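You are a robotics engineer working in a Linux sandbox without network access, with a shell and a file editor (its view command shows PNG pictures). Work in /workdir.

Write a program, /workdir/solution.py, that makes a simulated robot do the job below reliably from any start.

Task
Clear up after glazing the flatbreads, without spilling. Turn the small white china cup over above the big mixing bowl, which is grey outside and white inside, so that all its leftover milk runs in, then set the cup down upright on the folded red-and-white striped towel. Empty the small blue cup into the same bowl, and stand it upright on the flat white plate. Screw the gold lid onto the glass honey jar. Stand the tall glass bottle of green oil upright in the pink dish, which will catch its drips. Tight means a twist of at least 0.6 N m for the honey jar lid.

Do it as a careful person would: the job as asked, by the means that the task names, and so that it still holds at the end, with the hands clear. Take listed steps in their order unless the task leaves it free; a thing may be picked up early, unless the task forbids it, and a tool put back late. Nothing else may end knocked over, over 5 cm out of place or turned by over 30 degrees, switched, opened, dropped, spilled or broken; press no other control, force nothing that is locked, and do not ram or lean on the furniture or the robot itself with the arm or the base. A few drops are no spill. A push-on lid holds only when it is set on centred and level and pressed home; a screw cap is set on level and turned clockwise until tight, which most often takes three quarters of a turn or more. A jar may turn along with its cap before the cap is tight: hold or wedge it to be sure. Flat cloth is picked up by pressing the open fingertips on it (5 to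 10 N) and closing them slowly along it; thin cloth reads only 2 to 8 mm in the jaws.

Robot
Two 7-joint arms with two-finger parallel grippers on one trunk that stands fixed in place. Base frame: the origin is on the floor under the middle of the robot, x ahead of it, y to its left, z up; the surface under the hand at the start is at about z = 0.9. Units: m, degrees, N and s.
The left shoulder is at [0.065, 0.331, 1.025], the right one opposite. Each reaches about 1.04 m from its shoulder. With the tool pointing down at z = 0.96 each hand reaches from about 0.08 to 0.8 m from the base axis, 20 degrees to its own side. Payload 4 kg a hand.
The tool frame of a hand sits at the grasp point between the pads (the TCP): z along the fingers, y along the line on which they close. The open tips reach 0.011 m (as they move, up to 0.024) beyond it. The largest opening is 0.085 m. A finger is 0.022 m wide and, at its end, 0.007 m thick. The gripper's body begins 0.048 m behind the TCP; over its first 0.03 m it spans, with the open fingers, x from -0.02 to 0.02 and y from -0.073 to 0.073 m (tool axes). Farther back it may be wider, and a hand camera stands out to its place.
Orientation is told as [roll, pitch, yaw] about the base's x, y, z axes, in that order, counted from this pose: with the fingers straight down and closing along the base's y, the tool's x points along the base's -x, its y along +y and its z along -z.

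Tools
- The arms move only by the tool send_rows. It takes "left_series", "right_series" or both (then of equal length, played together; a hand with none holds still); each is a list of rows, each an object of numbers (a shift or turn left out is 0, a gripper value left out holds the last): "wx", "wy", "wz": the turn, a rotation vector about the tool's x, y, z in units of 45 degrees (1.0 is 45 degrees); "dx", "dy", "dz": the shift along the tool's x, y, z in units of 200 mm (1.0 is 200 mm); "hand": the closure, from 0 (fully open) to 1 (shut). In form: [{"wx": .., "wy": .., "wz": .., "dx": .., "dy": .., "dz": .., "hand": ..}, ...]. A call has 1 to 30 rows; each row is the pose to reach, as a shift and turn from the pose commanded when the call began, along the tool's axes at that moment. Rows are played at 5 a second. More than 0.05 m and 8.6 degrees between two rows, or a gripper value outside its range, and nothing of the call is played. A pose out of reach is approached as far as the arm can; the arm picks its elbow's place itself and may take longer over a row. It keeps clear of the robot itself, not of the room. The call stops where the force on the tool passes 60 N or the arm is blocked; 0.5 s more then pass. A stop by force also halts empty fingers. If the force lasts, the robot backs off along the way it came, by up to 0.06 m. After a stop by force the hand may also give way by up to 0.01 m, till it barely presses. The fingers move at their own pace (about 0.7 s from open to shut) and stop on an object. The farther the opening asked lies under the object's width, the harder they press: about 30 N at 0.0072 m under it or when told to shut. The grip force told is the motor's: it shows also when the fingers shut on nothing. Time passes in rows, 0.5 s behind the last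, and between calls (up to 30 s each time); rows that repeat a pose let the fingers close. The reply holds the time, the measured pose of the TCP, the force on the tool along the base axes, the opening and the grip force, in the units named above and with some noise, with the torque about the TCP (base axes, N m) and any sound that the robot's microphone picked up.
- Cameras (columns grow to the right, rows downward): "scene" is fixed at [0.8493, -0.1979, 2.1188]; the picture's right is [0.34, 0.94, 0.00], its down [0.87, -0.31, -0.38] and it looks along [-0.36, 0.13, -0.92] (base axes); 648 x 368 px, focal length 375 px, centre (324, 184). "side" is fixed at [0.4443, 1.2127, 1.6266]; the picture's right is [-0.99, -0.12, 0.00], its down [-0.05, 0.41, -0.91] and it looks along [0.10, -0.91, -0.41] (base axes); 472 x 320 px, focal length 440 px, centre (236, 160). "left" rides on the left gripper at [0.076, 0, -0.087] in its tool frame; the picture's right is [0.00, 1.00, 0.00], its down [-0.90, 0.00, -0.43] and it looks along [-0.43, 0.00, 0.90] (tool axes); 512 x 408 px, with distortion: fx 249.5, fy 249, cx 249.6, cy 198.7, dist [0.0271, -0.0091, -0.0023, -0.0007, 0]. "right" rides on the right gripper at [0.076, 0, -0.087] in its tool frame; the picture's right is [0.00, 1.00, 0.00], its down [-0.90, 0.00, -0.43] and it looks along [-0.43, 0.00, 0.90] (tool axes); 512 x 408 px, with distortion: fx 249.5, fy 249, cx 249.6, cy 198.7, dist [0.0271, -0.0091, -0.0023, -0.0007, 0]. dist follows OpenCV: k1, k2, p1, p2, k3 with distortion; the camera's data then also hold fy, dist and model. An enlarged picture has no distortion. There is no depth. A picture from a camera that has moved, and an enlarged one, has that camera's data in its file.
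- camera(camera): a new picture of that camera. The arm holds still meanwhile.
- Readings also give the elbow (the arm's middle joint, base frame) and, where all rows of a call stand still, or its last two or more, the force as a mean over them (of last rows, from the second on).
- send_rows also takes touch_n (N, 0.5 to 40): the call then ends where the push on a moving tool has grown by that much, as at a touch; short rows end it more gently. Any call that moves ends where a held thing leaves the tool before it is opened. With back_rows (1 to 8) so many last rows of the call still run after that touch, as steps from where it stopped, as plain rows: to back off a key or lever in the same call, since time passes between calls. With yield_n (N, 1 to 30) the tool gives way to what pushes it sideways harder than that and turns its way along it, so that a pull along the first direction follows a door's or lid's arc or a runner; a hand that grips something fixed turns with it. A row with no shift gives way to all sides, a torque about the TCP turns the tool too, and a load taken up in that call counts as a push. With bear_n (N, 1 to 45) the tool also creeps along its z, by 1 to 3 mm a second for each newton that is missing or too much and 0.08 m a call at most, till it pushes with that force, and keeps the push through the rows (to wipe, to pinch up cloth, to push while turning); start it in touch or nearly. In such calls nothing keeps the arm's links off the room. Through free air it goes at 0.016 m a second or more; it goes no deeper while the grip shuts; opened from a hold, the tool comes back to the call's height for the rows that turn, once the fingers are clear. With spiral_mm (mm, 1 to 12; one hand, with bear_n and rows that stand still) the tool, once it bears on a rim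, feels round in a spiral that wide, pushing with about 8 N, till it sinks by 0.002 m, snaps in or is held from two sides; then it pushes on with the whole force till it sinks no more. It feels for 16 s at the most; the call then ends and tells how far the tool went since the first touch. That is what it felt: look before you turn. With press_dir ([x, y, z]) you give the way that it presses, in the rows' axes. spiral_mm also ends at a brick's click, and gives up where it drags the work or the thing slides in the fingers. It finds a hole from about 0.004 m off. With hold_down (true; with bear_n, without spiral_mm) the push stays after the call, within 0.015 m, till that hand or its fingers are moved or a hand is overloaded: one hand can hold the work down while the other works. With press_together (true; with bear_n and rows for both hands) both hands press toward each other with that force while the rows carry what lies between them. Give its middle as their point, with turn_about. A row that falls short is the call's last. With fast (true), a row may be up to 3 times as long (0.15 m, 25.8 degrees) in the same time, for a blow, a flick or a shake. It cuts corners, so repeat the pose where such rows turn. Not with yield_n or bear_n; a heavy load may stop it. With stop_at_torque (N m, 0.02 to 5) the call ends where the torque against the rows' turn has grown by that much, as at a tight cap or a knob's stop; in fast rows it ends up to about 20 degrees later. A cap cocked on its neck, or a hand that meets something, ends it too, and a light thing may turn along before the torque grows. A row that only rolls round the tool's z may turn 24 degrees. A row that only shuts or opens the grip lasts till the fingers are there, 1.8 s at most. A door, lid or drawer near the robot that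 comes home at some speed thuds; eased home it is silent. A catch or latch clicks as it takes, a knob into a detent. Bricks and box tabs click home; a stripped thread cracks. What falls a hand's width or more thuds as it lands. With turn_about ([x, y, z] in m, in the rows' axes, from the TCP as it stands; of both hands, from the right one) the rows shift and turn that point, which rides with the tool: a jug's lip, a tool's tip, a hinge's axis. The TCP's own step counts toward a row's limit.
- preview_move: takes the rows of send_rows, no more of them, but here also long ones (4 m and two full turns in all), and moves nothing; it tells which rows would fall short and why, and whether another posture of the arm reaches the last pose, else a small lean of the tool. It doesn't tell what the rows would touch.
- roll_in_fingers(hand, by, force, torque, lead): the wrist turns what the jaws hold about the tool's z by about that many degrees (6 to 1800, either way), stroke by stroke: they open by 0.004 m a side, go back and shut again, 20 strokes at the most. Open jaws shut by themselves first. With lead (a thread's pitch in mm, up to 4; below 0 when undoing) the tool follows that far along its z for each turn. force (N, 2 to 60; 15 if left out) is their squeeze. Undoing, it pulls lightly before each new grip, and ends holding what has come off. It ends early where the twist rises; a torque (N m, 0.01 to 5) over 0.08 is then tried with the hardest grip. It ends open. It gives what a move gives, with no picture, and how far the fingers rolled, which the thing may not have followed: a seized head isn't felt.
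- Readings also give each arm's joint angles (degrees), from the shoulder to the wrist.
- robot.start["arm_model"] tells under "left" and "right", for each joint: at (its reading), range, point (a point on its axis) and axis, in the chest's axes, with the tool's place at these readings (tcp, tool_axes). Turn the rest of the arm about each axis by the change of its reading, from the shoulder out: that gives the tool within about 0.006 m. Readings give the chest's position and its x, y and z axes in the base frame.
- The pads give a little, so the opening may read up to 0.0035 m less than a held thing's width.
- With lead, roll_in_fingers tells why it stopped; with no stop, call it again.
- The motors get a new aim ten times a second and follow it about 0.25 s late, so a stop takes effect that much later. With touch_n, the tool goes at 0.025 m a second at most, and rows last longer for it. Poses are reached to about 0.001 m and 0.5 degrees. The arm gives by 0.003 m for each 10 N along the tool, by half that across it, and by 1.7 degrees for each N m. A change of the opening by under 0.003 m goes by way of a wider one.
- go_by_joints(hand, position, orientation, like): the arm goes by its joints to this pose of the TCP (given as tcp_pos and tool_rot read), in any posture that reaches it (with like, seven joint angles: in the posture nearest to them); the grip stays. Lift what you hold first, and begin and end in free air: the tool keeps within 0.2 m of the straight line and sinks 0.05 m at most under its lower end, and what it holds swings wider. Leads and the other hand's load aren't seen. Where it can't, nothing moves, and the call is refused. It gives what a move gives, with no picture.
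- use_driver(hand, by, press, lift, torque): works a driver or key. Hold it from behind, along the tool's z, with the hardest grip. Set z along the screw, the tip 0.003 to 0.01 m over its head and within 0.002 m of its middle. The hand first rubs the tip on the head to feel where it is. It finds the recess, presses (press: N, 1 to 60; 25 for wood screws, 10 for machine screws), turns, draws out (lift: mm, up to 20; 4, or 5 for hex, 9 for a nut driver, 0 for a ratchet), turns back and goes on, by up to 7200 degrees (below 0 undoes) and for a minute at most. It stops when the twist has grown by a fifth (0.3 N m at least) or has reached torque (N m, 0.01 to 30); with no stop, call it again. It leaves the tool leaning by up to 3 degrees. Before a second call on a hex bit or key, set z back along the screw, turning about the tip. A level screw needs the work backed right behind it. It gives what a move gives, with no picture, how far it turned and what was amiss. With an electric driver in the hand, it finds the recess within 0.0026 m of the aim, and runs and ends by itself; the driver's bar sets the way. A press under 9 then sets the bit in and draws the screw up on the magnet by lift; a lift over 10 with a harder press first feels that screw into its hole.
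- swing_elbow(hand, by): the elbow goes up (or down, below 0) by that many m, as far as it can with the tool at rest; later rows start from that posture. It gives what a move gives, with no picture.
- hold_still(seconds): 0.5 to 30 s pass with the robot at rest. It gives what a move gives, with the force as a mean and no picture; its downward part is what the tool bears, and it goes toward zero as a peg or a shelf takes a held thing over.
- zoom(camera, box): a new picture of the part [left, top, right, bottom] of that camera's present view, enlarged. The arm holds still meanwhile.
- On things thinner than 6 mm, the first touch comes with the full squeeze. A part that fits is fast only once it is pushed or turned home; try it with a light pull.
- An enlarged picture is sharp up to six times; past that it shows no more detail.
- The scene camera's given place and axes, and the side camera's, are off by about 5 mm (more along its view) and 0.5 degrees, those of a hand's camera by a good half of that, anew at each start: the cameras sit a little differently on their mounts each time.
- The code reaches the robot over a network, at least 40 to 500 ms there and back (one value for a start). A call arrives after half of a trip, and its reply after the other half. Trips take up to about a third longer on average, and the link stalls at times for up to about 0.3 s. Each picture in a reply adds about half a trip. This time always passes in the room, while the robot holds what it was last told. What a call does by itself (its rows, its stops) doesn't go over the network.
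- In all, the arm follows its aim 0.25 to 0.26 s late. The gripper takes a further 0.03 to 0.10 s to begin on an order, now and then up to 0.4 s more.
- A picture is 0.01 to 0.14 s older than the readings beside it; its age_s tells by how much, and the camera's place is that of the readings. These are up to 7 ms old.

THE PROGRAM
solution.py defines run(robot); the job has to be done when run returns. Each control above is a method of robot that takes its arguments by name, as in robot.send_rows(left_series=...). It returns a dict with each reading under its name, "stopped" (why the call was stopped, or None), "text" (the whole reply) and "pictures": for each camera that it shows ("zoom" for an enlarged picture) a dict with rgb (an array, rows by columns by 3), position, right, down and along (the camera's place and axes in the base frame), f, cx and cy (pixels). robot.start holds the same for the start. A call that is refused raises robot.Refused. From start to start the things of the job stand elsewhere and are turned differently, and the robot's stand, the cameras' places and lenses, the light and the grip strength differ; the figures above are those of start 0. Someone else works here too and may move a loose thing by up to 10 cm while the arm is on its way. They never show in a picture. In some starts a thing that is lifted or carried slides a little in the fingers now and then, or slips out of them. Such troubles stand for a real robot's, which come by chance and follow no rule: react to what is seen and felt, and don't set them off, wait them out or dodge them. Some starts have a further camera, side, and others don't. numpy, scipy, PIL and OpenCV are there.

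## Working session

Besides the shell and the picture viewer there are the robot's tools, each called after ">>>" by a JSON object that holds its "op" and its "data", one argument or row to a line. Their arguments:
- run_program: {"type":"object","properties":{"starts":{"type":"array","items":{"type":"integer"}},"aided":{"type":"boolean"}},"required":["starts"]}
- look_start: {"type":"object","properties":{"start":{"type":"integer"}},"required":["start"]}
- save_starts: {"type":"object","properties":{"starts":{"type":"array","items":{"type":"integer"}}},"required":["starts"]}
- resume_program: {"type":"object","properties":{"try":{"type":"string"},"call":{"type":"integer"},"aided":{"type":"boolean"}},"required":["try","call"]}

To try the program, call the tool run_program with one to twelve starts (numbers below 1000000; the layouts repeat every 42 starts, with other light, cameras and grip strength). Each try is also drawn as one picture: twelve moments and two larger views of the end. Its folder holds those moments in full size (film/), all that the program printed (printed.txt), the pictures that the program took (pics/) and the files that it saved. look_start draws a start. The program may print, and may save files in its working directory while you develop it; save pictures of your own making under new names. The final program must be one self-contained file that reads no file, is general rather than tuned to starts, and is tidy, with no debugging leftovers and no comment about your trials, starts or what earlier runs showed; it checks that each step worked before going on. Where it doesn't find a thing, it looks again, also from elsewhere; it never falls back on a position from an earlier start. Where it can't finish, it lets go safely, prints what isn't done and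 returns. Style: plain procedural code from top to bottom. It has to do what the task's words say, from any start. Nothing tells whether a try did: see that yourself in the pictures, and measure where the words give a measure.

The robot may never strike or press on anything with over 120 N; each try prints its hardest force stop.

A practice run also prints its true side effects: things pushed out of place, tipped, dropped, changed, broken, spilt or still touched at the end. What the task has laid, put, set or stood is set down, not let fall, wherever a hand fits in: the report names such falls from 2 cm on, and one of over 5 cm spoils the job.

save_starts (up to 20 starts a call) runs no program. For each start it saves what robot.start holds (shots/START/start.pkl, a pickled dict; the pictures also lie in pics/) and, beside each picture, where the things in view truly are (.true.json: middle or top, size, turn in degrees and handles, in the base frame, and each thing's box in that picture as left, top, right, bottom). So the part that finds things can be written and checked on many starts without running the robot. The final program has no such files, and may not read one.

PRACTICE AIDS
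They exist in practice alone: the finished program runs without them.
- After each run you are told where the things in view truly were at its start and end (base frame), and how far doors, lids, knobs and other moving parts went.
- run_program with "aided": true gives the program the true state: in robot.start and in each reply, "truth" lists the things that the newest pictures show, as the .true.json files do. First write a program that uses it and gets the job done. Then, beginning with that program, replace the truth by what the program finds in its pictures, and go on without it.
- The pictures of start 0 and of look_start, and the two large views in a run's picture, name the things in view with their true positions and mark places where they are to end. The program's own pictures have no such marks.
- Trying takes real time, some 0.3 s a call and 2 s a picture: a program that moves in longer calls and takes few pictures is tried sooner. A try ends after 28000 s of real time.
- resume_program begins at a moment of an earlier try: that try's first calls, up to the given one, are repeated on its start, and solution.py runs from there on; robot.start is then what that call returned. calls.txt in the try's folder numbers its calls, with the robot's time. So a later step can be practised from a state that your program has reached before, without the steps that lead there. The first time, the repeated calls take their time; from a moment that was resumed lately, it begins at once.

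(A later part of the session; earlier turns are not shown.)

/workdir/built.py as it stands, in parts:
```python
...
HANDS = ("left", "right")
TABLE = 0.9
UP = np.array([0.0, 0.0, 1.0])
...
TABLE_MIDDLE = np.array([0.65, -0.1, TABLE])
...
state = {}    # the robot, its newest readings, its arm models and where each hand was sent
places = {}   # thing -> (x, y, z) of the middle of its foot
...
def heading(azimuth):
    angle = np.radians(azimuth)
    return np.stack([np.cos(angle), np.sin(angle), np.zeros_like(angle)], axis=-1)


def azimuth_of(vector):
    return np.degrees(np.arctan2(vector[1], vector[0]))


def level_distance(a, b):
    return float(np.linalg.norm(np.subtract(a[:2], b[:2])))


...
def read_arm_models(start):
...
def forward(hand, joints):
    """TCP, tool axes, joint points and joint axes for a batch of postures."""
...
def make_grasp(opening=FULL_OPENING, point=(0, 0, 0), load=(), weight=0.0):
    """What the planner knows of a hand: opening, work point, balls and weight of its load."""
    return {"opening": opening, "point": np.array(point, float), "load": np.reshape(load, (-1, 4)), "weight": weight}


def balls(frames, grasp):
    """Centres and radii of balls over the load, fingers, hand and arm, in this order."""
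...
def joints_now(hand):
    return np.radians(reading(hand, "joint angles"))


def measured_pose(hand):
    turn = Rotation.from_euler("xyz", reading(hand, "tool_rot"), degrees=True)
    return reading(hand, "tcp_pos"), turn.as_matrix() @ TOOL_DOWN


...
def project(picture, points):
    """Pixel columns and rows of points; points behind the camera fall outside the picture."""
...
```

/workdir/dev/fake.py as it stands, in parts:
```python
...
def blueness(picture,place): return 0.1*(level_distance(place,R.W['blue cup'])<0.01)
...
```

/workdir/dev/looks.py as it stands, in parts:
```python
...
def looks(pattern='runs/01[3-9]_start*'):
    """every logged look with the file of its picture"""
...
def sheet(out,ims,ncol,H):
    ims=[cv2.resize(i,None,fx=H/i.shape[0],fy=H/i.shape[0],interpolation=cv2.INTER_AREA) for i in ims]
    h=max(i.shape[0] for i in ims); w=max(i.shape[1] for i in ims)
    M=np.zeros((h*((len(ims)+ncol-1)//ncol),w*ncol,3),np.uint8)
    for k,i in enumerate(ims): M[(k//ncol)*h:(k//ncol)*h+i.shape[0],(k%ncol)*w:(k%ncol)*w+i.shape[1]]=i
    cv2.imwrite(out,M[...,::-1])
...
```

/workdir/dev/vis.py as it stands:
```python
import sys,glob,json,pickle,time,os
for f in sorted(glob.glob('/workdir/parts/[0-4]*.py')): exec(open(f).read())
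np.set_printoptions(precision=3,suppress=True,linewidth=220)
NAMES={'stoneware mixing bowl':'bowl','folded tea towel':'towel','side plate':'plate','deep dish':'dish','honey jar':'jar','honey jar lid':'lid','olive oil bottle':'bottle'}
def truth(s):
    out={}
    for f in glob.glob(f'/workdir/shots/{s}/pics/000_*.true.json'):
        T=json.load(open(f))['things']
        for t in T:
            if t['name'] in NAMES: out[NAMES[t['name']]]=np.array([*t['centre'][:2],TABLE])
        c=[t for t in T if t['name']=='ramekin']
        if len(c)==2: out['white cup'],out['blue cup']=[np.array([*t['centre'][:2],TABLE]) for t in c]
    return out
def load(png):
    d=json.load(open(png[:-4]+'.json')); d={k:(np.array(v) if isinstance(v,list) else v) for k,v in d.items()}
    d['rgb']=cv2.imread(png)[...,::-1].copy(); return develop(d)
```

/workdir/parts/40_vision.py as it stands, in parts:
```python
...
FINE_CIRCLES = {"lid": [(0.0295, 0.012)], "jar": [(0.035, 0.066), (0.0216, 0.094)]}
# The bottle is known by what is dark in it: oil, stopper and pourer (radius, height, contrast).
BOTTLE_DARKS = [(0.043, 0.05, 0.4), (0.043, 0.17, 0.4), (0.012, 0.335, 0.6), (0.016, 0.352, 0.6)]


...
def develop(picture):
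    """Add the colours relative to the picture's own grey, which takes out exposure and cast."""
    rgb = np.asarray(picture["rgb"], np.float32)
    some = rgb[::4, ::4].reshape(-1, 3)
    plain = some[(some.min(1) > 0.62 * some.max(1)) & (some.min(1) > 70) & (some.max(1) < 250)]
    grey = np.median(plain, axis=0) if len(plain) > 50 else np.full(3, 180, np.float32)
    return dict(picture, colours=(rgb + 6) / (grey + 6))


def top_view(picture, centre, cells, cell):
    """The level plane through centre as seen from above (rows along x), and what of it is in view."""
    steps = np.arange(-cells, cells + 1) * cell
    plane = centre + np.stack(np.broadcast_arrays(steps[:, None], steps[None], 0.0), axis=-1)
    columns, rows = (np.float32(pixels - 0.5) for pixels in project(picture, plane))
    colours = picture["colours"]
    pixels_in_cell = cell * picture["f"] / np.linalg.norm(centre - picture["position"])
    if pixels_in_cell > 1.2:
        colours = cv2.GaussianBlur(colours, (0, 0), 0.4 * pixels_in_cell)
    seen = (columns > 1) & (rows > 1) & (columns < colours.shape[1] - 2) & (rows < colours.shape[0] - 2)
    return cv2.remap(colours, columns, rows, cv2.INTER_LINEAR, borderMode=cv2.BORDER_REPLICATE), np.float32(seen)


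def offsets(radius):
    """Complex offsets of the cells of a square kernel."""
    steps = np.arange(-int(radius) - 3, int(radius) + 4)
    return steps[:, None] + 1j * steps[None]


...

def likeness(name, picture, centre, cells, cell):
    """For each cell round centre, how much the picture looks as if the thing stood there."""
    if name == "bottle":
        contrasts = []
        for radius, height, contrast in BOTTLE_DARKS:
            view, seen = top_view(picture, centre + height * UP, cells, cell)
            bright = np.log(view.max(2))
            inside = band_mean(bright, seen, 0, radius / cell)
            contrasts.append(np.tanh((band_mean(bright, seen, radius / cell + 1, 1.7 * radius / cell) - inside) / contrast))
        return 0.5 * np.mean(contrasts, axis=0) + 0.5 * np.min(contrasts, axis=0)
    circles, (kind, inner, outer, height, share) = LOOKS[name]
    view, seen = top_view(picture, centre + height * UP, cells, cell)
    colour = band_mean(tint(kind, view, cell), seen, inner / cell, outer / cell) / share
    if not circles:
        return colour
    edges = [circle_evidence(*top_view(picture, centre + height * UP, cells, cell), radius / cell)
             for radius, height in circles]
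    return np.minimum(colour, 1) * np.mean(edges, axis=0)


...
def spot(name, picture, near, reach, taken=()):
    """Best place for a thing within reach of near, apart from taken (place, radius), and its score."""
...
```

```bash
cd /workdir; cat > /tmp/a.py <<'E'
exec(open('/workdir/dev/looks.py').read())
L=[d for d in looks() if d['name']=='bottle' and 'scene' not in d['cam']]
seen=set(); ims=[]
for d in L:
    if d['s'] in seen: continue
    seen.add(d['s']); p=load(d['file']); im=p['rgb'].copy(); ims.append(im); print(d['s'],d['file'],p['position']-d['true'])
sheet('v/a.png',ims[:8],4,298)
L=[d for d in looks() if d['name']=='bottle' and d['cam']=='sceneZ']
seen=set(); ims=[]
for d in L:
    if d['s'] in seen: continue
    seen.add(d['s']); p=load(d['file']); ims.append(p['rgb']); print(d['s'],p['rgb'].shape,p['f'])
sheet('v/b.png',ims[:8],4,330)
E
python3 /tmp/a.py
```

```text
0 runs/013_start0/pics/157_left.png [-0.033 -0.183  0.509]
12 runs/013_start12/pics/153_left.png [-0.107  0.18   0.49 ]
17 runs/013_start17/pics/178_left.png [-0.075  0.199  0.489]
21 runs/013_start21/pics/156_left.png [-0.176  0.062  0.509]
3 runs/013_start3/pics/205_left.png [-0.065  0.169  0.509]
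30 runs/013_start30/pics/174_left.png [-0.103  0.183  0.49 ]
39 runs/013_start39/pics/167_left.png [-0.184 -0.103  0.49 ]
8 runs/013_start8/pics/158_left.png [-0.161  0.096  0.509]
0 (368, 648, 3) 939.4
12 (368, 648, 3) 997.1
17 (368, 648, 3) 1249.5
21 (368, 648, 3) 914.1
3 (368, 648, 3) 1034.3
30 (368, 648, 3) 1203.1
39 (368, 648, 3) 1147.2
8 (368, 648, 3) 976.4
```

View /workdir/v/a.png

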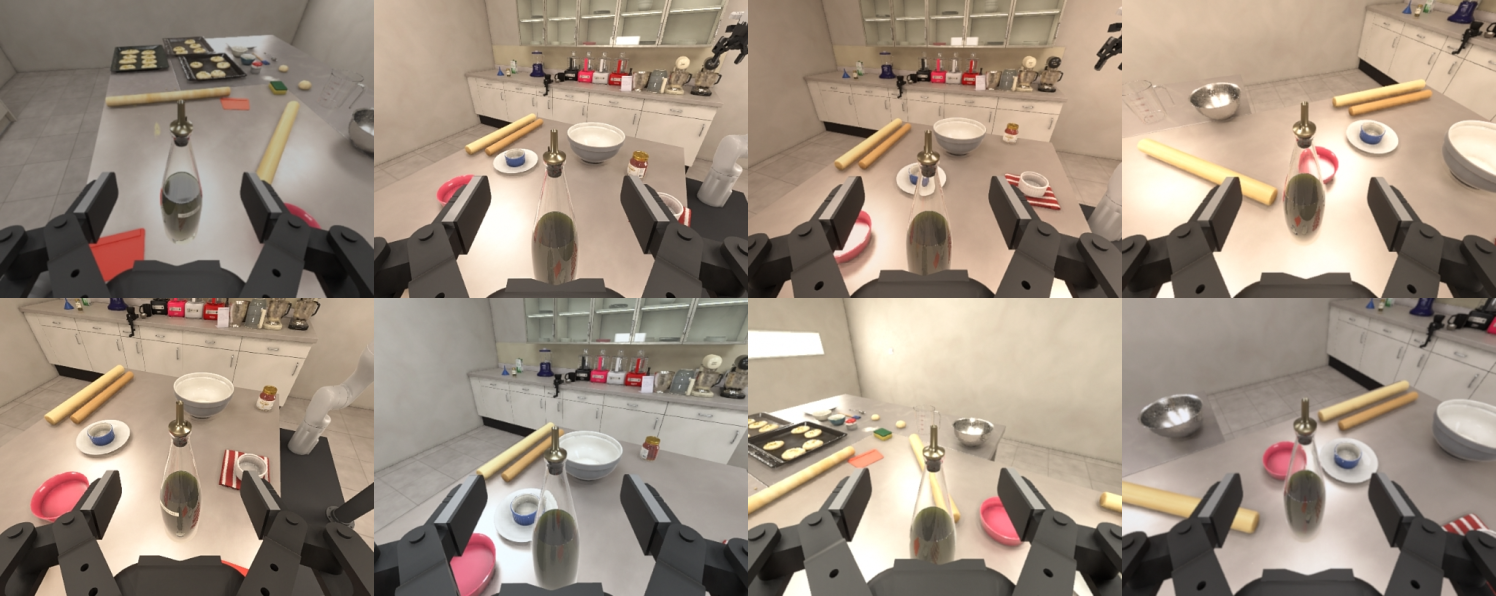

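View /workdir/v/b.png

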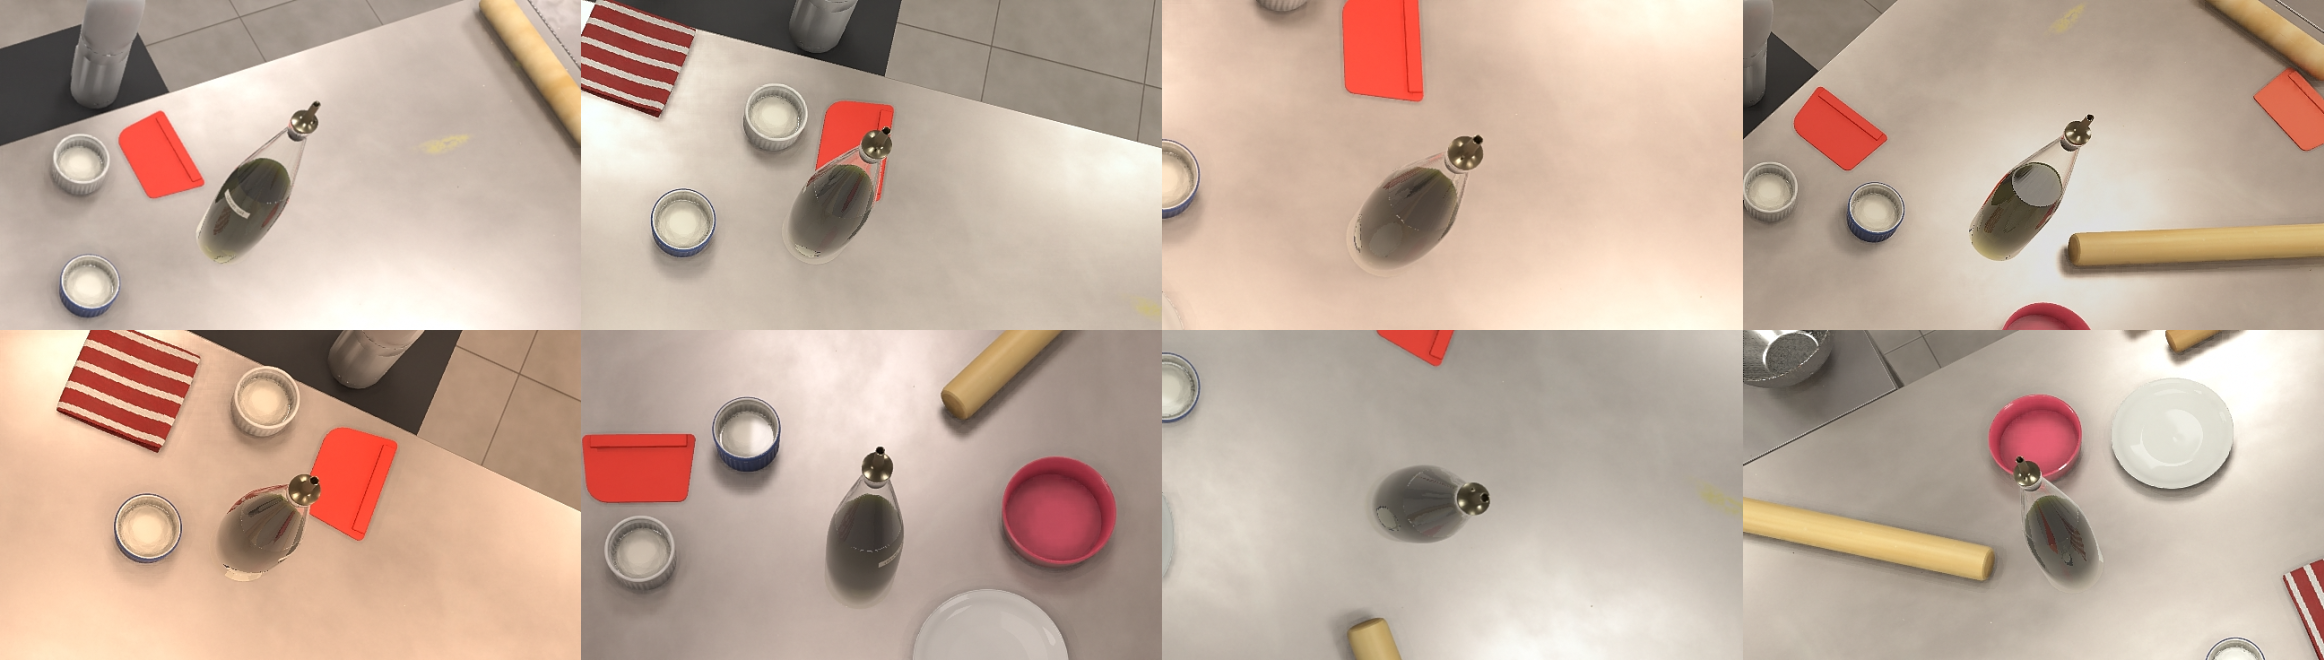

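```bash
cd /workdir; cat > /tmp/a.py <<'E'
exec(open('/workdir/dev/looks.py').read())
L=[d for d in looks() if d['name']=='bottle' and 'scene' not in d['cam']]
seen=set(); ims=[]
for d in L:
    if d['s'] in seen: continue
    seen.add(d['s']); p=load(d['file'])
    side=np.cross(UP,d['true']-p['position']); side/=np.linalg.norm(side)
    # picture in the vertical plane through the axis
    z=np.arange(0.42,0.29,-0.0004); s=np.arange(-0.035,0.035,0.0004)
    P=d['true']+z[:,None,None]*UP+s[None,:,None]*side
    u,v=project(p,P); im=cv2.remap(p['rgb'],np.float32(u-0.5),np.float32(v-0.5),cv2.INTER_CUBIC)
    for h in np.arange(0.30,0.42,0.01):
        y=int((0.42-h)/0.0004); cv2.line(im,(0,y),(12,y),(0,255,0)); cv2.putText(im,'%d'%round(h*1000),(14,y+3),0,0.3,(0,90,0))
    for x in (-0.02,-0.01,0,0.01,0.02): cv2.line(im,(int((x+0.035)/0.0004),0),(int((x+0.035)/0.0004),10),(0,255,0))
    z=np.arange(0.3,-0.06,-0.0011); s=np.arange(-0.0962,0.0962,0.0011)
    P=d['true']+z[:,None,None]*UP+s[None,:,None]*side
    u,v=project(p,P); im2=cv2.remap(p['rgb'],np.float32(u-0.5),np.float32(v-0.5),cv2.INTER_CUBIC)
    for h in np.arange(0.0,0.3,0.05):
        y=int((0.3-h)/0.0011); cv2.line(im2,(0,y),(12,y),(0,255,0)); cv2.putText(im2,'%d'%round(h*1000),(14,y+3),0,0.3,(0,90,0))
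    for x in (-0.04,0,0.04): cv2.line(im2,(int((x+0.0962)/0.0011),0),(int((x+0.0962)/0.0011),10),(0,255,0))
    ims.append(np.vstack([im[:,:175],im2[:,:175]]))
sheet('v/a.png',ims[:8],8,ims[0].shape[0])
E
python3 /tmp/a.py
```

```text
(no output)
```

View /workdir/v/a.png

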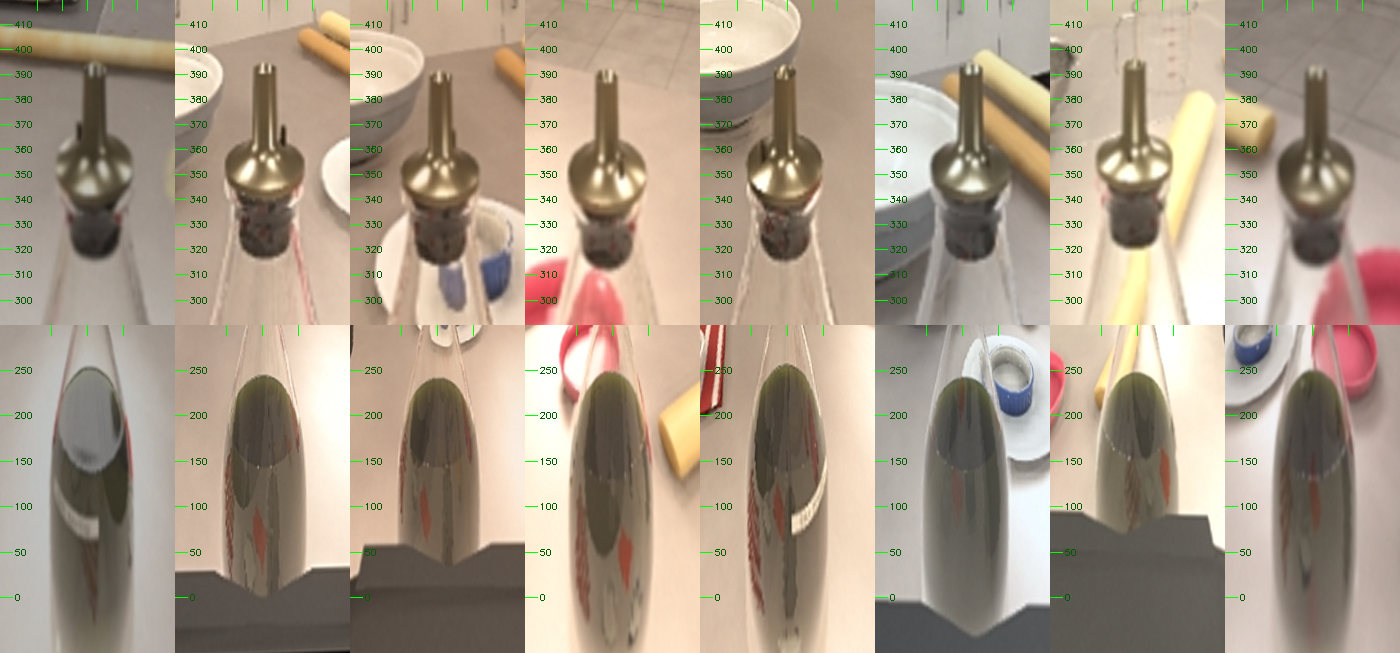

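```bash
cd /workdir; cp -r parts parts_v1; python3 - <<'E'
import re
f='parts/40_vision.py'; s=open(f).read()
s=s.replace('''# The bottle is known by what is dark in it: oil, stopper and pourer (radius, height, contrast).
BOTTLE_DARKS = [(0.043, 0.05, 0.4), (0.043, 0.17, 0.4), (0.012, 0.335, 0.6), (0.016, 0.352, 0.6)]
''','''# The bottle is known by its two dark parts, the pourer and the oil. Their outlines pass through
# points on level circles: (height, radius, width of the edge, angles from the side that faces away).
BOTTLE_OUTLINES = [
    [(0.323, 0.0098, 0.004, (100, 140, 170)), (0.351, 0.016, 0.0025, (40, 70, 100, 125)),
     (0.374, 0.0045, 0.0025, (90,)), (0.386, 0.004, 0.0025, (90,))],
    [(0.198, 0.035, 0.006, (15, 45, 75)), (0.15, 0.041, 0.007, (90,)), (0.09, 0.044, 0.008, (95,)),
     (0.04, 0.043, 0.008, (100, 130))]]
''')
a=s.index('def top_view'); b=s.index('def offsets')
s=s[:a]+'''def clear_view(picture, screens):
    """Mask of the pixels that none of the balls (x, y, z, radius) covers."""
    rows, columns = picture["rgb"].shape[:2]
    y, x = np.mgrid[2:rows:4, 2:columns:4][..., None]
    rays = picture["along"] + ((x - picture["cx"]) * picture["right"] + (y - picture["cy"]) * picture["down"]) / picture["f"]
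    centres, radii = screens[:, :3] - picture["position"], screens[:, 3]
    tangents = (centres ** 2).sum(1) - radii ** 2
    away = tangents > 0.02 ** 2
    covered = rays @ centres[away].T > np.linalg.norm(rays, axis=2, keepdims=True) * np.sqrt(tangents[away])
    return cv2.resize(np.float32(~covered.any(2)), (columns, rows))


def sample(picture, points, blur=0.0):
    """The colours at a grid of points, and which of them are in view."""
    columns, rows = (np.float32(pixels - 0.5) for pixels in project(picture, points))
    colours = cv2.GaussianBlur(picture["colours"], (0, 0), blur) if blur > 0.5 else picture["colours"]
    seen = cv2.remap(picture["clear"], columns, rows, cv2.INTER_LINEAR) > 0.9
    return cv2.remap(colours, columns, rows, cv2.INTER_LINEAR, borderMode=cv2.BORDER_REPLICATE), np.float32(seen)


def level_grid(centre, cells, cell):
    steps = np.arange(-cells, cells + 1) * cell
    return centre + np.stack(np.broadcast_arrays(steps[:, None], steps[None], 0.0), axis=-1)


def top_view(picture, centre, cells, cell):
    """The level plane through centre as seen from above (rows along x), and what of it is in view."""
    pixels_in_cell = cell * picture["f"] / np.linalg.norm(centre - picture["position"])
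    return sample(picture, level_grid(centre, cells, cell), 0.4 * pixels_in_cell)


'''+s[b:]
s=s.replace('''    return dict(picture, colours=(rgb + 6) / (grey + 6))''','''    return dict(picture, colours=(rgb + 6) / (grey + 6), clear=np.ones(rgb.shape[:2], np.float32))''')
a=s.index('def likeness'); b=s.index('    circles, (kind')
s=s[:a]+'''def bottle_likeness(picture, feet):
    """How clearly the dark parts stand out along their outlines, for a grid of places."""
    away = np.arctan2(feet[..., 1] - picture["position"][1], feet[..., 0] - picture["position"][0])
    parts = []
    for circles in BOTTLE_OUTLINES:
        contrasts, shown = [], []
        for height, radius, width, angles in circles:
            for angle in (*angles, *np.negative(angles)):
                outward = heading(np.degrees(away) + angle)
                (inner, _), (outer, seen) = (sample(picture, feet + height * UP + (radius + step) * outward)
                                             for step in (-width, width))
                contrasts.append(seen * np.tanh(np.log(outer.max(2) / inner.max(2)) / 0.35))
                shown.append(seen)
        parts.append(np.mean(contrasts, axis=0) / np.maximum(np.mean(shown, axis=0), 0.7))
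    return 0.5 * np.mean(parts, axis=0) + 0.5 * np.min(parts, axis=0)


def likeness(name, picture, centre, cells, cell):
    """For each cell round centre, how much the picture looks as if the thing stood there."""
    if name == "bottle":
        return bottle_likeness(picture, level_grid(centre, cells, cell))
'''+s[b:]
open(f,'w').write(s)
E
cat > dev/t_bottle.py <<'E'
exec(open('/workdir/dev/looks.py').read())
L=[d for d in looks() if d['name']=='bottle']
off={}
for d in looks():
    if d['cam']=='sceneZ' and d['n']<14 and d['name'] in('dish','bowl','plate','jar','lid'): off.setdefault(d['run'],[]).append(np.array(d['place'])-d['true'])
off={k:np.median(v,axis=0) for k,v in off.items()}
seen=set()
for d in L:
    key=(d['run'],d['cam'],tuple(d['true'].round(2)))
    if key in seen or d['truth']['bottle'][2]>0.92: continue
    seen.add(key)
    p=load(d['file']); t=time.time(); pl,sc=spot('bottle',p,d['near'],max(d['reach'],0.13)); t=time.time()-t
    pl2,sc2=spot('bottle',p,d['near'],max(d['reach'],0.13),[(pl,0.04)])
    print(d['s'],d['n'],d['cam'],((pl-d['true']-(off[d['run']] if 'scene' in d['cam'] else 0))[:2]*1000).round(1),'%.2f second %.2f t %.1f'%(sc,sc2,t))
E
python3 dev/t_bottle.py
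```

```text
0 4 scene [ 0.7 -2.8] 0.89 second 0.40 t 1.4
0 9 sceneZ [ 0.1 -4.4] 0.95 second 0.30 t 0.6
0 129 left [-3.2  3.2] 0.85 second 0.31 t 0.3
0 154 sceneZ [-1.3  0.7] 0.84 second 0.38 t 0.4
12 4 scene [-6.  -4.5] 0.76 second 0.33 t 1.2
12 9 sceneZ [-6.2 -3. ] 0.85 second 0.29 t 0.7
12 127 left [ 3.3 -5.2] 0.83 second 0.39 t 0.4
12 168 sceneZ [-5.1 -2.2] 0.66 second 0.29 t 0.5
17 4 scene [-1.1 -4.2] 0.72 second 0.39 t 1.2
17 9 sceneZ [-1.  -3.9] 0.78 second 0.30 t 0.6
17 148 left [0.4 1. ] 0.72 second 0.41 t 0.4
17 166 sceneZ [-3.8  0.6] 0.58 second 0.27 t 0.5
17 183 sceneZ [-4.9  0.6] 0.53 second 0.24 t 0.5
21 4 scene [-3.   2.9] 0.86 second 0.35 t 1.3
21 9 sceneZ [-4.1  4.1] 0.92 second 0.29 t 0.7
21 129 left [-1.3 -1.5] 0.88 second 0.41 t 0.4
21 146 sceneZ [-0.7  3.1] 0.77 second 0.38 t 0.4
3 3 scene [-5.7  1.5] 0.51 second 0.36 t 1.3
3 8 sceneZ [-2.8 -0.7] 0.67 second 0.23 t 0.6
3 173 left [-1.6 -2. ] 0.83 second 0.35 t 0.4
3 191 sceneZ [5.9 1.6] 0.50 second 0.27 t 0.5
30 3 scene [ 1.4 -0.4] 0.76 second 0.34 t 1.2
30 8 sceneZ [ 1.8 -0.6] 0.83 second 0.34 t 0.6
30 143 left [ 4.  -2.5] 0.74 second 0.34 t 0.3
30 161 sceneZ [ 3.4 -0.1] 0.75 second 0.32 t 0.4
30 177 sceneZ [ 1.4 -2.2] 0.77 second 0.31 t 0.4
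39 4 scene [-0.8  0.9] 0.68 second 0.37 t 1.2
39 9 sceneZ [ 0.1 -0.3] 0.77 second 0.25 t 0.6
39 138 left [6.6 2. ] 0.70 second 0.33 t 0.3
39 156 sceneZ [ 9.1 -1.8] 0.54 second 0.30 t 0.3
39 173 sceneZ [10.1 -0.3] 0.37 second 0.23 t 0.5
8 4 scene [ -1.3 -11.1] 0.62 second 0.35 t 1.0
8 9 sceneZ [  2.3 -10.7] 0.70 second 0.29 t 0.6
8 130 left [1.6 1.1] 0.94 second 0.33 t 0.4
8 147 sceneZ [  0.5 -12.6] 0.62 second 0.30 t 0.4
8 168 left [0.1 0.4] 0.76 second 0.40 t 0.3
8 186 sceneZ [ 2.8 -9.5] 0.79 second 0.30 t 0.4
8 202 sceneZ [ 0.4 -8.8] 0.80 second 0.30 t 0.3
```

```bash
cd /workdir; python3 - <<'E'
f='parts/40_vision.py'; s=open(f).read()
s=s.replace('''    away = np.arctan2(feet[..., 1] - picture["position"][1], feet[..., 0] - picture["position"][0])
''','''    x, y, z = (feet - picture["position"]).transpose(2, 0, 1)
''').replace('heading(np.degrees(away) + angle)','heading(azimuth_of((x, y)) + angle)')
s=s.replace('''    return 0.5 * np.mean(parts, axis=0) + 0.5 * np.min(parts, axis=0)


def likeness''','''    # From straight above, the pourer is lost against the oil.
    steep = np.clip(1.5 - 7 * np.hypot(x, y) / np.abs(z), 0, 0.8)
    return steep * parts[1] + (1 - steep) * (np.mean(parts, axis=0) + np.min(parts, axis=0)) / 2


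def likeness''').replace('(100, 130))]]','(100, 130, 160))]]')
open(f,'w').write(s)
E
python3 dev/t_bottle.py | awk '{printf "%s | ", $0; if(NR%2==0) print ""}'; echo
cat > dev/t_b60.py <<'E'
exec(open('/workdir/dev/vis.py').read())
for s in range(60):
    T=truth(s); p=load(f'shots/{s}/pics/000_scene.png')
    if 'bottle' not in T: continue
    no=[(np.array([-1.0, 0, TABLE]), 1.15)]
    sc=likeness('bottle',p,TABLE_MIDDLE,220,0.004); g=offsets(217)*0.004+complex(*TABLE_MIDDLE[:2]); d=np.abs(g-complex(*T['bottle'][:2])); sc[np.abs(g+1)<1.15]=0
    print('%d: %.2f/%.2f'%(s,sc[d<0.025].max(),sc[d>0.05].max()),end='  ',flush=True)
E
python3 dev/t_b60.py
```

```text
0 4 scene [ 0.7 -2.8] 0.89 second 0.40 t 1.5 | 0 9 sceneZ [ 0.1 -4.4] 0.93 second 0.29 t 0.7 | 
0 129 left [-3.1  3.4] 0.83 second 0.33 t 0.4 | 0 154 sceneZ [-1.4  0.7] 0.84 second 0.38 t 0.4 | 
12 4 scene [-6.1 -4.5] 0.76 second 0.33 t 1.4 | 12 9 sceneZ [-6.2 -3. ] 0.85 second 0.28 t 0.7 | 
12 127 left [ 3.3 -5.2] 0.83 second 0.36 t 0.4 | 12 168 sceneZ [-8.7 -1.4] 0.64 second 0.36 t 0.6 | 
17 4 scene [-1.2 -4.2] 0.72 second 0.38 t 1.5 | 17 9 sceneZ [-1.  -3.9] 0.78 second 0.29 t 0.8 | 
17 148 left [0.4 1. ] 0.72 second 0.33 t 0.4 | 17 166 sceneZ [-3.8  0.5] 0.59 second 0.28 t 0.6 | 
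17 183 sceneZ [-4.9  0.7] 0.55 second 0.28 t 0.5 | 21 4 scene [-3.   2.9] 0.86 second 0.36 t 1.4 | 
21 9 sceneZ [-4.1  4.1] 0.90 second 0.29 t 0.8 | 21 129 left [-1.2 -1.5] 0.88 second 0.43 t 0.4 | 
21 146 sceneZ [-0.7  3.1] 0.77 second 0.39 t 0.4 | 3 3 scene [-5.8  1.5] 0.51 second 0.34 t 1.4 | 
3 8 sceneZ [-2.8 -0.6] 0.68 second 0.26 t 0.7 | 3 173 left [-1.6 -1.9] 0.82 second 0.36 t 0.4 | 
3 191 sceneZ [-1.2  8.4] 0.57 second 0.37 t 0.6 | 30 3 scene [ 1.3 -0.4] 0.76 second 0.35 t 1.4 | 
30 8 sceneZ [ 1.8 -0.6] 0.83 second 0.32 t 0.7 | 30 143 left [ 4.  -2.5] 0.74 second 0.31 t 0.4 | 
30 161 sceneZ [ 3.4 -0.1] 0.75 second 0.34 t 0.5 | 30 177 sceneZ [ 1.4 -2.3] 0.77 second 0.31 t 0.5 | 
39 4 scene [-0.8  0.9] 0.68 second 0.36 t 1.4 | 39 9 sceneZ [ 0.1 -0.3] 0.76 second 0.23 t 0.7 | 
39 138 left [6.1 1.4] 0.66 second 0.30 t 0.4 | 39 156 sceneZ [ 9. -2.] 0.57 second 0.46 t 0.4 | 
39 173 sceneZ [10.1 -0.4] 0.43 second 0.26 t 0.6 | 8 4 scene [ -1.3 -11.1] 0.61 second 0.39 t 1.2 | 
8 9 sceneZ [  2.3 -10.7] 0.69 second 0.29 t 0.8 | 8 130 left [1.6 1. ] 0.92 second 0.32 t 0.5 | 
8 147 sceneZ [  0.5 -12.6] 0.62 second 0.28 t 0.5 | 8 168 left [0.1 0.5] 0.76 second 0.38 t 0.4 | 
8 186 sceneZ [ 2.8 -9.5] 0.78 second 0.29 t 0.4 | 8 202 sceneZ [ 0.3 -8.8] 0.79 second 0.30 t 0.4 | 

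0: 0.89/0.34  1: 0.70/0.36  2: 0.68/0.42  3: 0.58/0.32  4: 0.72/0.42  5: 0.64/0.31  6: 0.69/0.44  7: 0.77/0.37  8: 0.67/0.49  9: 0.80/0.35  10: 0.86/0.32  11: 0.77/0.40  12: 0.80/0.34  13: 0.76/0.33  14: 0.81/0.51  15: 0.86/0.34  16: 0.85/0.37  17: 0.70/0.37  18: 0.56/0.40  19: 0.88/0.34  20: 0.81/0.30  21: 0.85/0.35  22: 0.15/0.44  23: 0.88/0.35  24: 0.89/0.32  25: 0.86/0.31  26: 0.62/0.39  27: 0.54/0.34  28: 0.78/0.33  29: 0.68/0.42  30: 0.76/0.39  31: 0.81/0.39  32: 0.80/0.32  33: 0.75/0.35  34: 0.85/0.31  35: 0.82/0.35  36: 0.86/0.36  37: 0.88/0.37  38: 0.90/0.29  39: 0.64/0.30  40: 0.61/0.39  41: 0.84/0.38  42: 0.69/0.30  43: 0.71/0.40  44: 0.75/0.31  45: 0.67/0.38  46: 0.71/0.51  47: 0.85/0.39  48: 0.86/0.36  49: 0.80/0.31  50: 0.61/0.38  51: 0.83/0.41  52: 0.77/0.38  53: 0.77/0.35  54: 0.90/0.36  55: 0.67/0.31  56: 0.64/0.32  57: 0.79/0.40  58: 0.83/0.48  59: 0.66/0.40  
```

```bash
cd /workdir; cat > dev/recon.py <<'E'
exec(open('/workdir/dev/looks.py').read())
import re
def old_screens(d):
    st=pickle.load(open(f"shots/{d['s']}/start.pkl",'rb')); read_arm_models(st); now=dict(st); state['now']=now
    for l in open(d['run']+'/log.txt'):
        m=re.match(r'(\d+) t\S+ (\S+) (.) \d+ p (\[.*?\]) r (\[.*?\]) F (\[.*?\]) T (\[.*?\]) w (\S+) q (\[.*?\])',l)
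        if m and int(m[1])<d['n']:
            h={'l':'left','r':'right'}[m[3]]; now.update({h+'_tcp_pos':eval(m[4]),h+'_tool_rot':eval(m[5]),h+'_gripper_width':float(m[8]),h+'_joint angles':eval(m[9])})
    out=[]
    for h in HANDS:
        w=now[h+'_gripper_width']; tcp,tool=measured_pose(h); load=[]
        for n,t in d['truth'].items():
            if 'cup' in n and w<0.015 and level_distance(t,tcp)<0.06 and t[2]>0.93:
                side=np.sign((np.array(t[:2])-tcp[:2])@tool[:2,1]); s_,c_=np.sin(np.radians(55)),np.cos(np.radians(55))
                rim=np.array([0,side*0.039,0])+0.0055*np.array([c_,0,s_])-0.003*np.array([s_,0,-c_]); load=[*(rim-0.02*np.array([s_,0,-c_])),0.053]
        fr=forward(h,joints_now(h)[None]); c,r=balls((tcp[None],tool[None],fr[2],fr[3]),make_grasp(w,load=load)); out.append(np.column_stack([c[0],r]))
    return np.vstack(out)
E
cat > /tmp/a.py <<'E'
exec(open('/workdir/dev/recon.py').read())
L=[d for d in looks() if 'scene' not in d['cam'] and d['kind']=='spot']
ims=[]
for name in ('plate','towel','bowl','white cup','lid','jar','bottle','dish'):
  for d in [d for d in L if d['name']==name][:(4 if name in('plate','towel') else 2 if name=='bowl' else 1)]:
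    p=load(d['file']); m=clear_view(p,old_screens(d)); im=p['rgb'].copy(); im[m<0.9]=im[m<0.9]*0.6+np.array([0,0,90]); ims.append(im)
sheet('v/a.png',ims,4,290)
E
python3 /tmp/a.py
```

```text
(no output)
```

View /workdir/v/a.png

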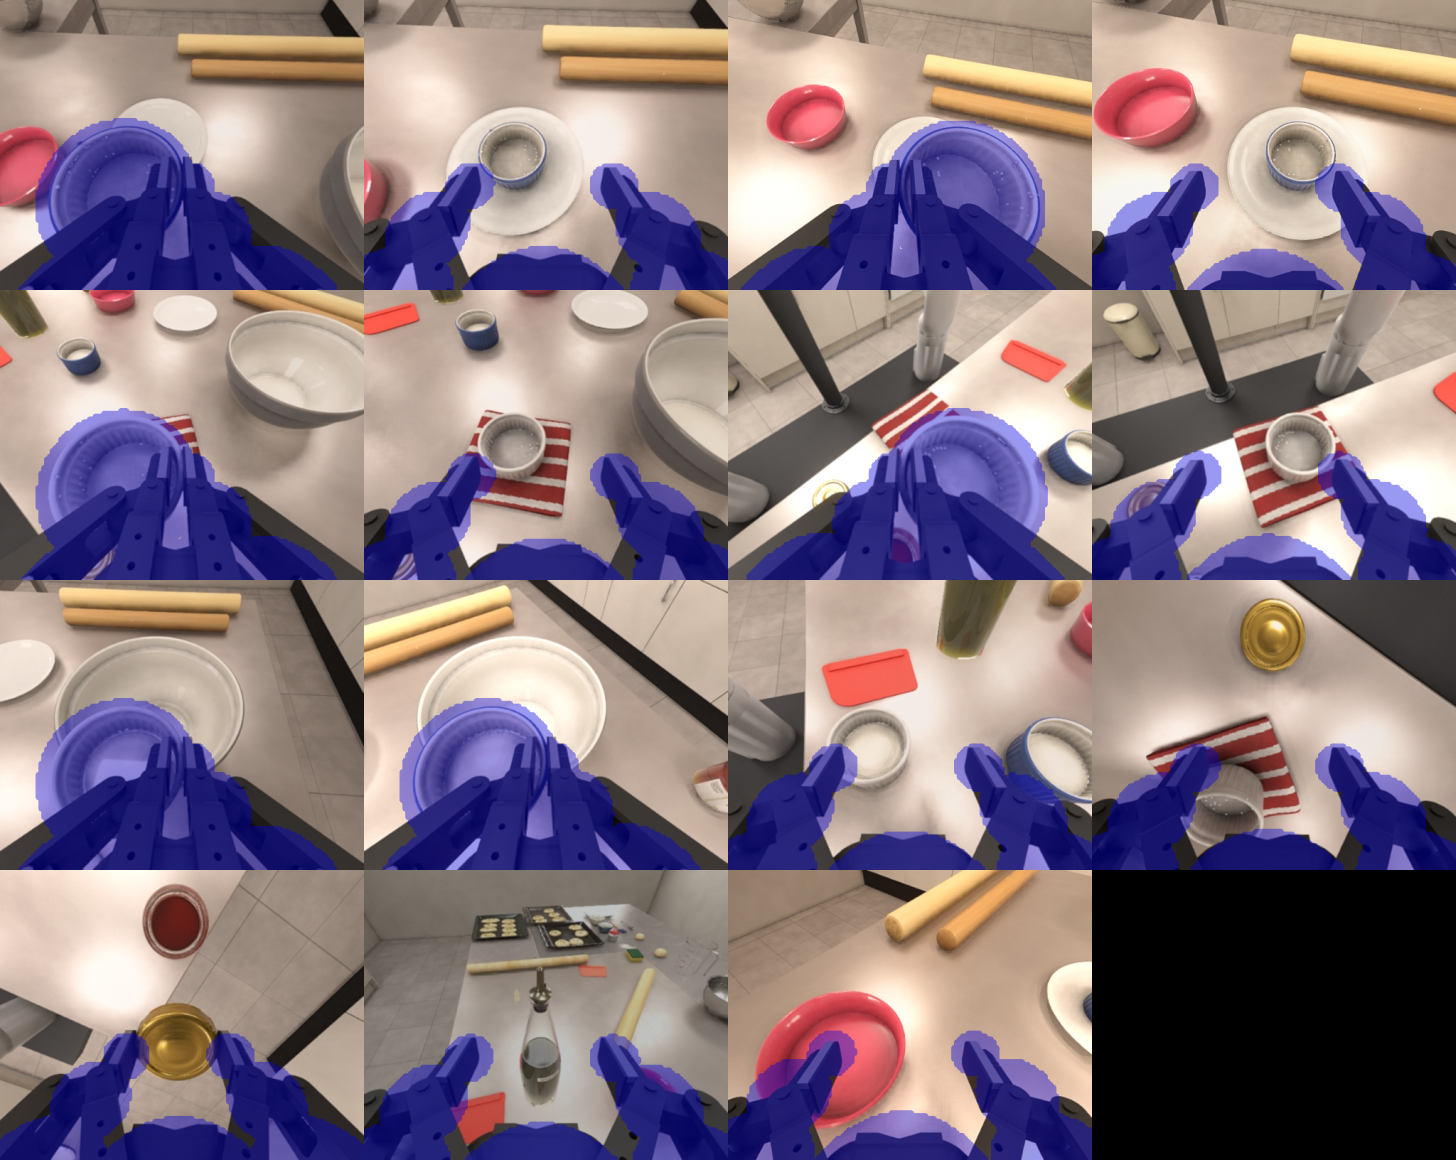

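```bash
cd /workdir; cat > /tmp/a.py <<'E'
exec(open('/workdir/dev/looks.py').read())
L=[d for d in looks() if 'cup' in d['name'] and d['cam']!='scene' and d['score']>0.55]
def b2(p,foot):
    view,seen=top_view(p,foot+0.043*UP,62,0.001)
    blue=np.log(view[...,2]/view[...,0]); r=np.abs(offsets(59))
    ref=np.median(blue[(r>33)&(r<41)]); band=blue[(r>40)&(r<54)&(seen>0)]
    return np.percentile(band,90)-ref, np.percentile(band,95)-ref, np.mean(np.clip(band-ref,0,None)**2)**0.5
R={}
for d in L:
    pl=np.array(d['place']); c=min(('white cup','blue cup'),key=lambda c:level_distance(d['truth'][c],pl)); p=load(d['file'])
    R.setdefault(('scene' in d['cam'],c),[]).append((blueness(p,pl),*b2(p,pl),d['s']))
for k,v in sorted(R.items()):
    v=np.array(v); print(k,len(v)); 
    for j in range(4): print('   ',np.sort(v[:,j]).round(2))
E
python3 /tmp/a.py
```

```text
(False, 'blue cup') 16
    [0.05 0.05 0.06 0.08 0.08 0.09 0.1  0.11 0.11 0.12 0.14 0.14 0.15 0.16 0.19 0.2 ]
    [0.15 0.18 0.19 0.2  0.23 0.24 0.26 0.26 0.28 0.32 0.32 0.32 0.33 0.33 0.35 0.35]
    [0.23 0.23 0.23 0.28 0.32 0.33 0.34 0.38 0.38 0.38 0.39 0.39 0.4  0.42 0.44 0.45]
    [0.09 0.11 0.11 0.11 0.14 0.15 0.15 0.17 0.17 0.17 0.18 0.18 0.19 0.2  0.2  0.21]
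(False, 'white cup') 18
    [0.02 0.02 0.03 0.03 0.03 0.03 0.04 0.04 0.04 0.04 0.04 0.04 0.04 0.05 0.05 0.05 0.06 0.06]
    [0.01 0.04 0.04 0.05 0.05 0.05 0.06 0.06 0.06 0.06 0.06 0.06 0.07 0.07 0.08 0.09 0.1  0.11]
    [0.02 0.05 0.05 0.05 0.05 0.06 0.07 0.07 0.07 0.07 0.07 0.08 0.08 0.09 0.1  0.13 0.14 0.15]
    [0.01 0.02 0.02 0.02 0.02 0.03 0.03 0.03 0.03 0.03 0.03 0.03 0.04 0.04 0.05 0.05 0.06 0.06]
(True, 'blue cup') 16
    [0.08 0.11 0.11 0.11 0.12 0.12 0.13 0.14 0.14 0.14 0.15 0.17 0.17 0.17 0.19 0.2 ]
    [0.16 0.21 0.27 0.3  0.32 0.34 0.35 0.36 0.37 0.38 0.38 0.39 0.42 0.42 0.46 0.48]
    [0.21 0.32 0.34 0.36 0.42 0.43 0.44 0.44 0.46 0.48 0.5  0.53 0.54 0.54 0.56 0.62]
    [0.09 0.12 0.15 0.16 0.17 0.17 0.18 0.19 0.2  0.2  0.22 0.23 0.23 0.24 0.26 0.27]
(True, 'white cup') 19
    [0.02 0.02 0.02 0.02 0.02 0.02 0.02 0.02 0.02 0.03 0.03 0.03 0.03 0.03 0.03 0.03 0.04 0.04 0.04]
    [0.03 0.03 0.03 0.03 0.03 0.04 0.04 0.04 0.04 0.04 0.05 0.05 0.05 0.06 0.06 0.07 0.08 0.08 0.09]
    [0.03 0.03 0.04 0.04 0.04 0.04 0.04 0.05 0.05 0.05 0.06 0.06 0.07 0.07 0.07 0.08 0.1  0.11 0.11]
    [0.01 0.02 0.02 0.02 0.02 0.02 0.02 0.02 0.02 0.02 0.03 0.03 0.03 0.03 0.03 0.04 0.05 0.05 0.05]
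```

```bash
cd /workdir; cat > /tmp/a.py <<'E'
exec(open('/workdir/dev/looks.py').read())
ims=[]
for d in looks():
    if d['name']=='lid' and d['cam']=='scene':
        p=load(d['file']); u,v=project(p,d['true']); u,v=int(u),int(v)
        ims.append(cv2.resize(p['rgb'][max(v-20,0):v+20,u-20:u+20],(180,180),interpolation=cv2.INTER_NEAREST)); print(d['s'],spot('lid',p,d['true'],0.03)[1],d['score'])
for d in looks():
    if d['name']=='lid' and d['cam']=='sceneZ' and d['n']<14:
        p=load(d['file']); u,v=project(p,d['true']); u,v=int(u),int(v)
        ims.append(cv2.resize(p['rgb'][max(v-110,0):v+110,u-110:u+110],(180,180)))
sheet('v/a.png',ims,8,180)
E
python3 /tmp/a.py
cat > dev/t_rank.py <<'E'
exec(open('/workdir/dev/vis.py').read())
no=[(np.array([-1.0, 0, TABLE]), 1.15)]
for name in sys.argv[1].split(','):
  print('\n',name)
  for s in range(60):
    T=truth(s); p=load(f'shots/{s}/pics/000_scene.png')
    if name not in T: continue
    cell=0.004; sc=likeness(name,p,TABLE_MIDDLE,220,cell); g=offsets(217)*cell+complex(*TABLE_MIDDLE[:2]); d=np.abs(g-complex(*T[name][:2])); sc[np.abs(g+1)<1.15]=0
    if 'cup' in name: sc[np.abs(g-complex(*T['blue cup'][:2]))<0.06]=0
    a=sc[d<0.028].max(); sc[d<0.07]=0; b=sc.max()
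    if a<b+0.15: print('%d: %.2f/%.2f'%(s,a,b),end='  ',flush=True)
E
python3 dev/t_rank.py lid,jar,"white cup",plate,bowl,dish,towel
```

```text
0 0.8633426427841187 0.8562029004096985
12 0.780524730682373 0.8097182512283325
17 0.029783671721816063 0.44954490661621094
21 0.8702820539474487 0.8267544507980347
3 0.7550007104873657 0.7743268013000488
30 0.9142001271247864 0.894890546798706
39 0.8323664665222168 0.8136727213859558
8 0.8815138339996338 0.8788167238235474

 lid
0: -0.00/0.01  5: 0.49/0.44  7: 0.02/0.05  9: 0.05/0.48  10: 0.43/0.47  13: 0.02/0.39  17: 0.02/0.43  20: 0.12/0.32  24: 0.40/0.44  25: 0.13/0.15  28: -0.00/0.38  34: 0.01/0.39  37: 0.16/0.07  43: 0.24/0.42  45: 0.04/0.06  49: 0.11/0.32  51: -0.00/0.48  53: 0.10/0.38  57: 0.34/0.67  
 jar
20: 0.38/0.30  
 white cup
0: 0.72/0.70  1: 0.69/0.79  2: 0.69/0.71  3: 0.67/0.60  4: 0.65/0.77  5: 0.68/0.68  6: 0.61/0.64  7: 0.82/0.74  8: 0.57/0.59  11: 0.53/0.80  12: 0.71/0.59  13: 0.71/0.65  14: 0.67/0.65  15: 0.78/0.65  16: 0.70/0.56  17: 0.67/0.60  18: 0.64/0.66  19: 0.71/0.64  20: 0.73/0.62  21: 0.78/0.71  22: 0.71/0.62  23: 0.76/0.70  24: 0.73/0.67  26: 0.67/0.63  27: 0.67/0.70  28: 0.75/0.73  29: 0.74/0.78  31: 0.69/0.70  32: 0.75/0.66  33: 0.63/0.62  34: 0.79/0.74  35: 0.76/0.72  36: 0.62/0.62  37: 0.76/0.70  38: 0.75/0.61  39: 0.70/0.79  41: 0.76/0.79  42: 0.69/0.70  43: 0.70/0.62  44: 0.61/0.69  45: 0.23/0.66  46: 0.62/0.64  47: 0.70/0.63  48: 0.74/0.72  49: 0.77/0.63  50: 0.60/0.80  51: 0.81/0.71  53: 0.62/0.65  54: 0.73/0.70  55: 0.70/0.80  56: 0.65/0.64  57: 0.76/0.76  58: 0.61/0.62  59: 0.71/0.61  
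 plate
0: 0.67/0.53  6: 0.69/0.64  8: 0.69/0.66  9: 0.54/0.50  32: 0.55/0.46  34: 0.70/0.59  50: 0.73/0.71  53: 0.60/0.47  56: 0.70/0.56  
 bowl
6: 0.61/0.56  14: 0.61/0.50  22: 0.53/0.44  52: 0.61/0.46  
 dish

 towel
13: 0.81/0.67  33: 0.75/0.63  35: 0.78/0.64  36: 0.67/0.53  39: 0.68/0.56  
```

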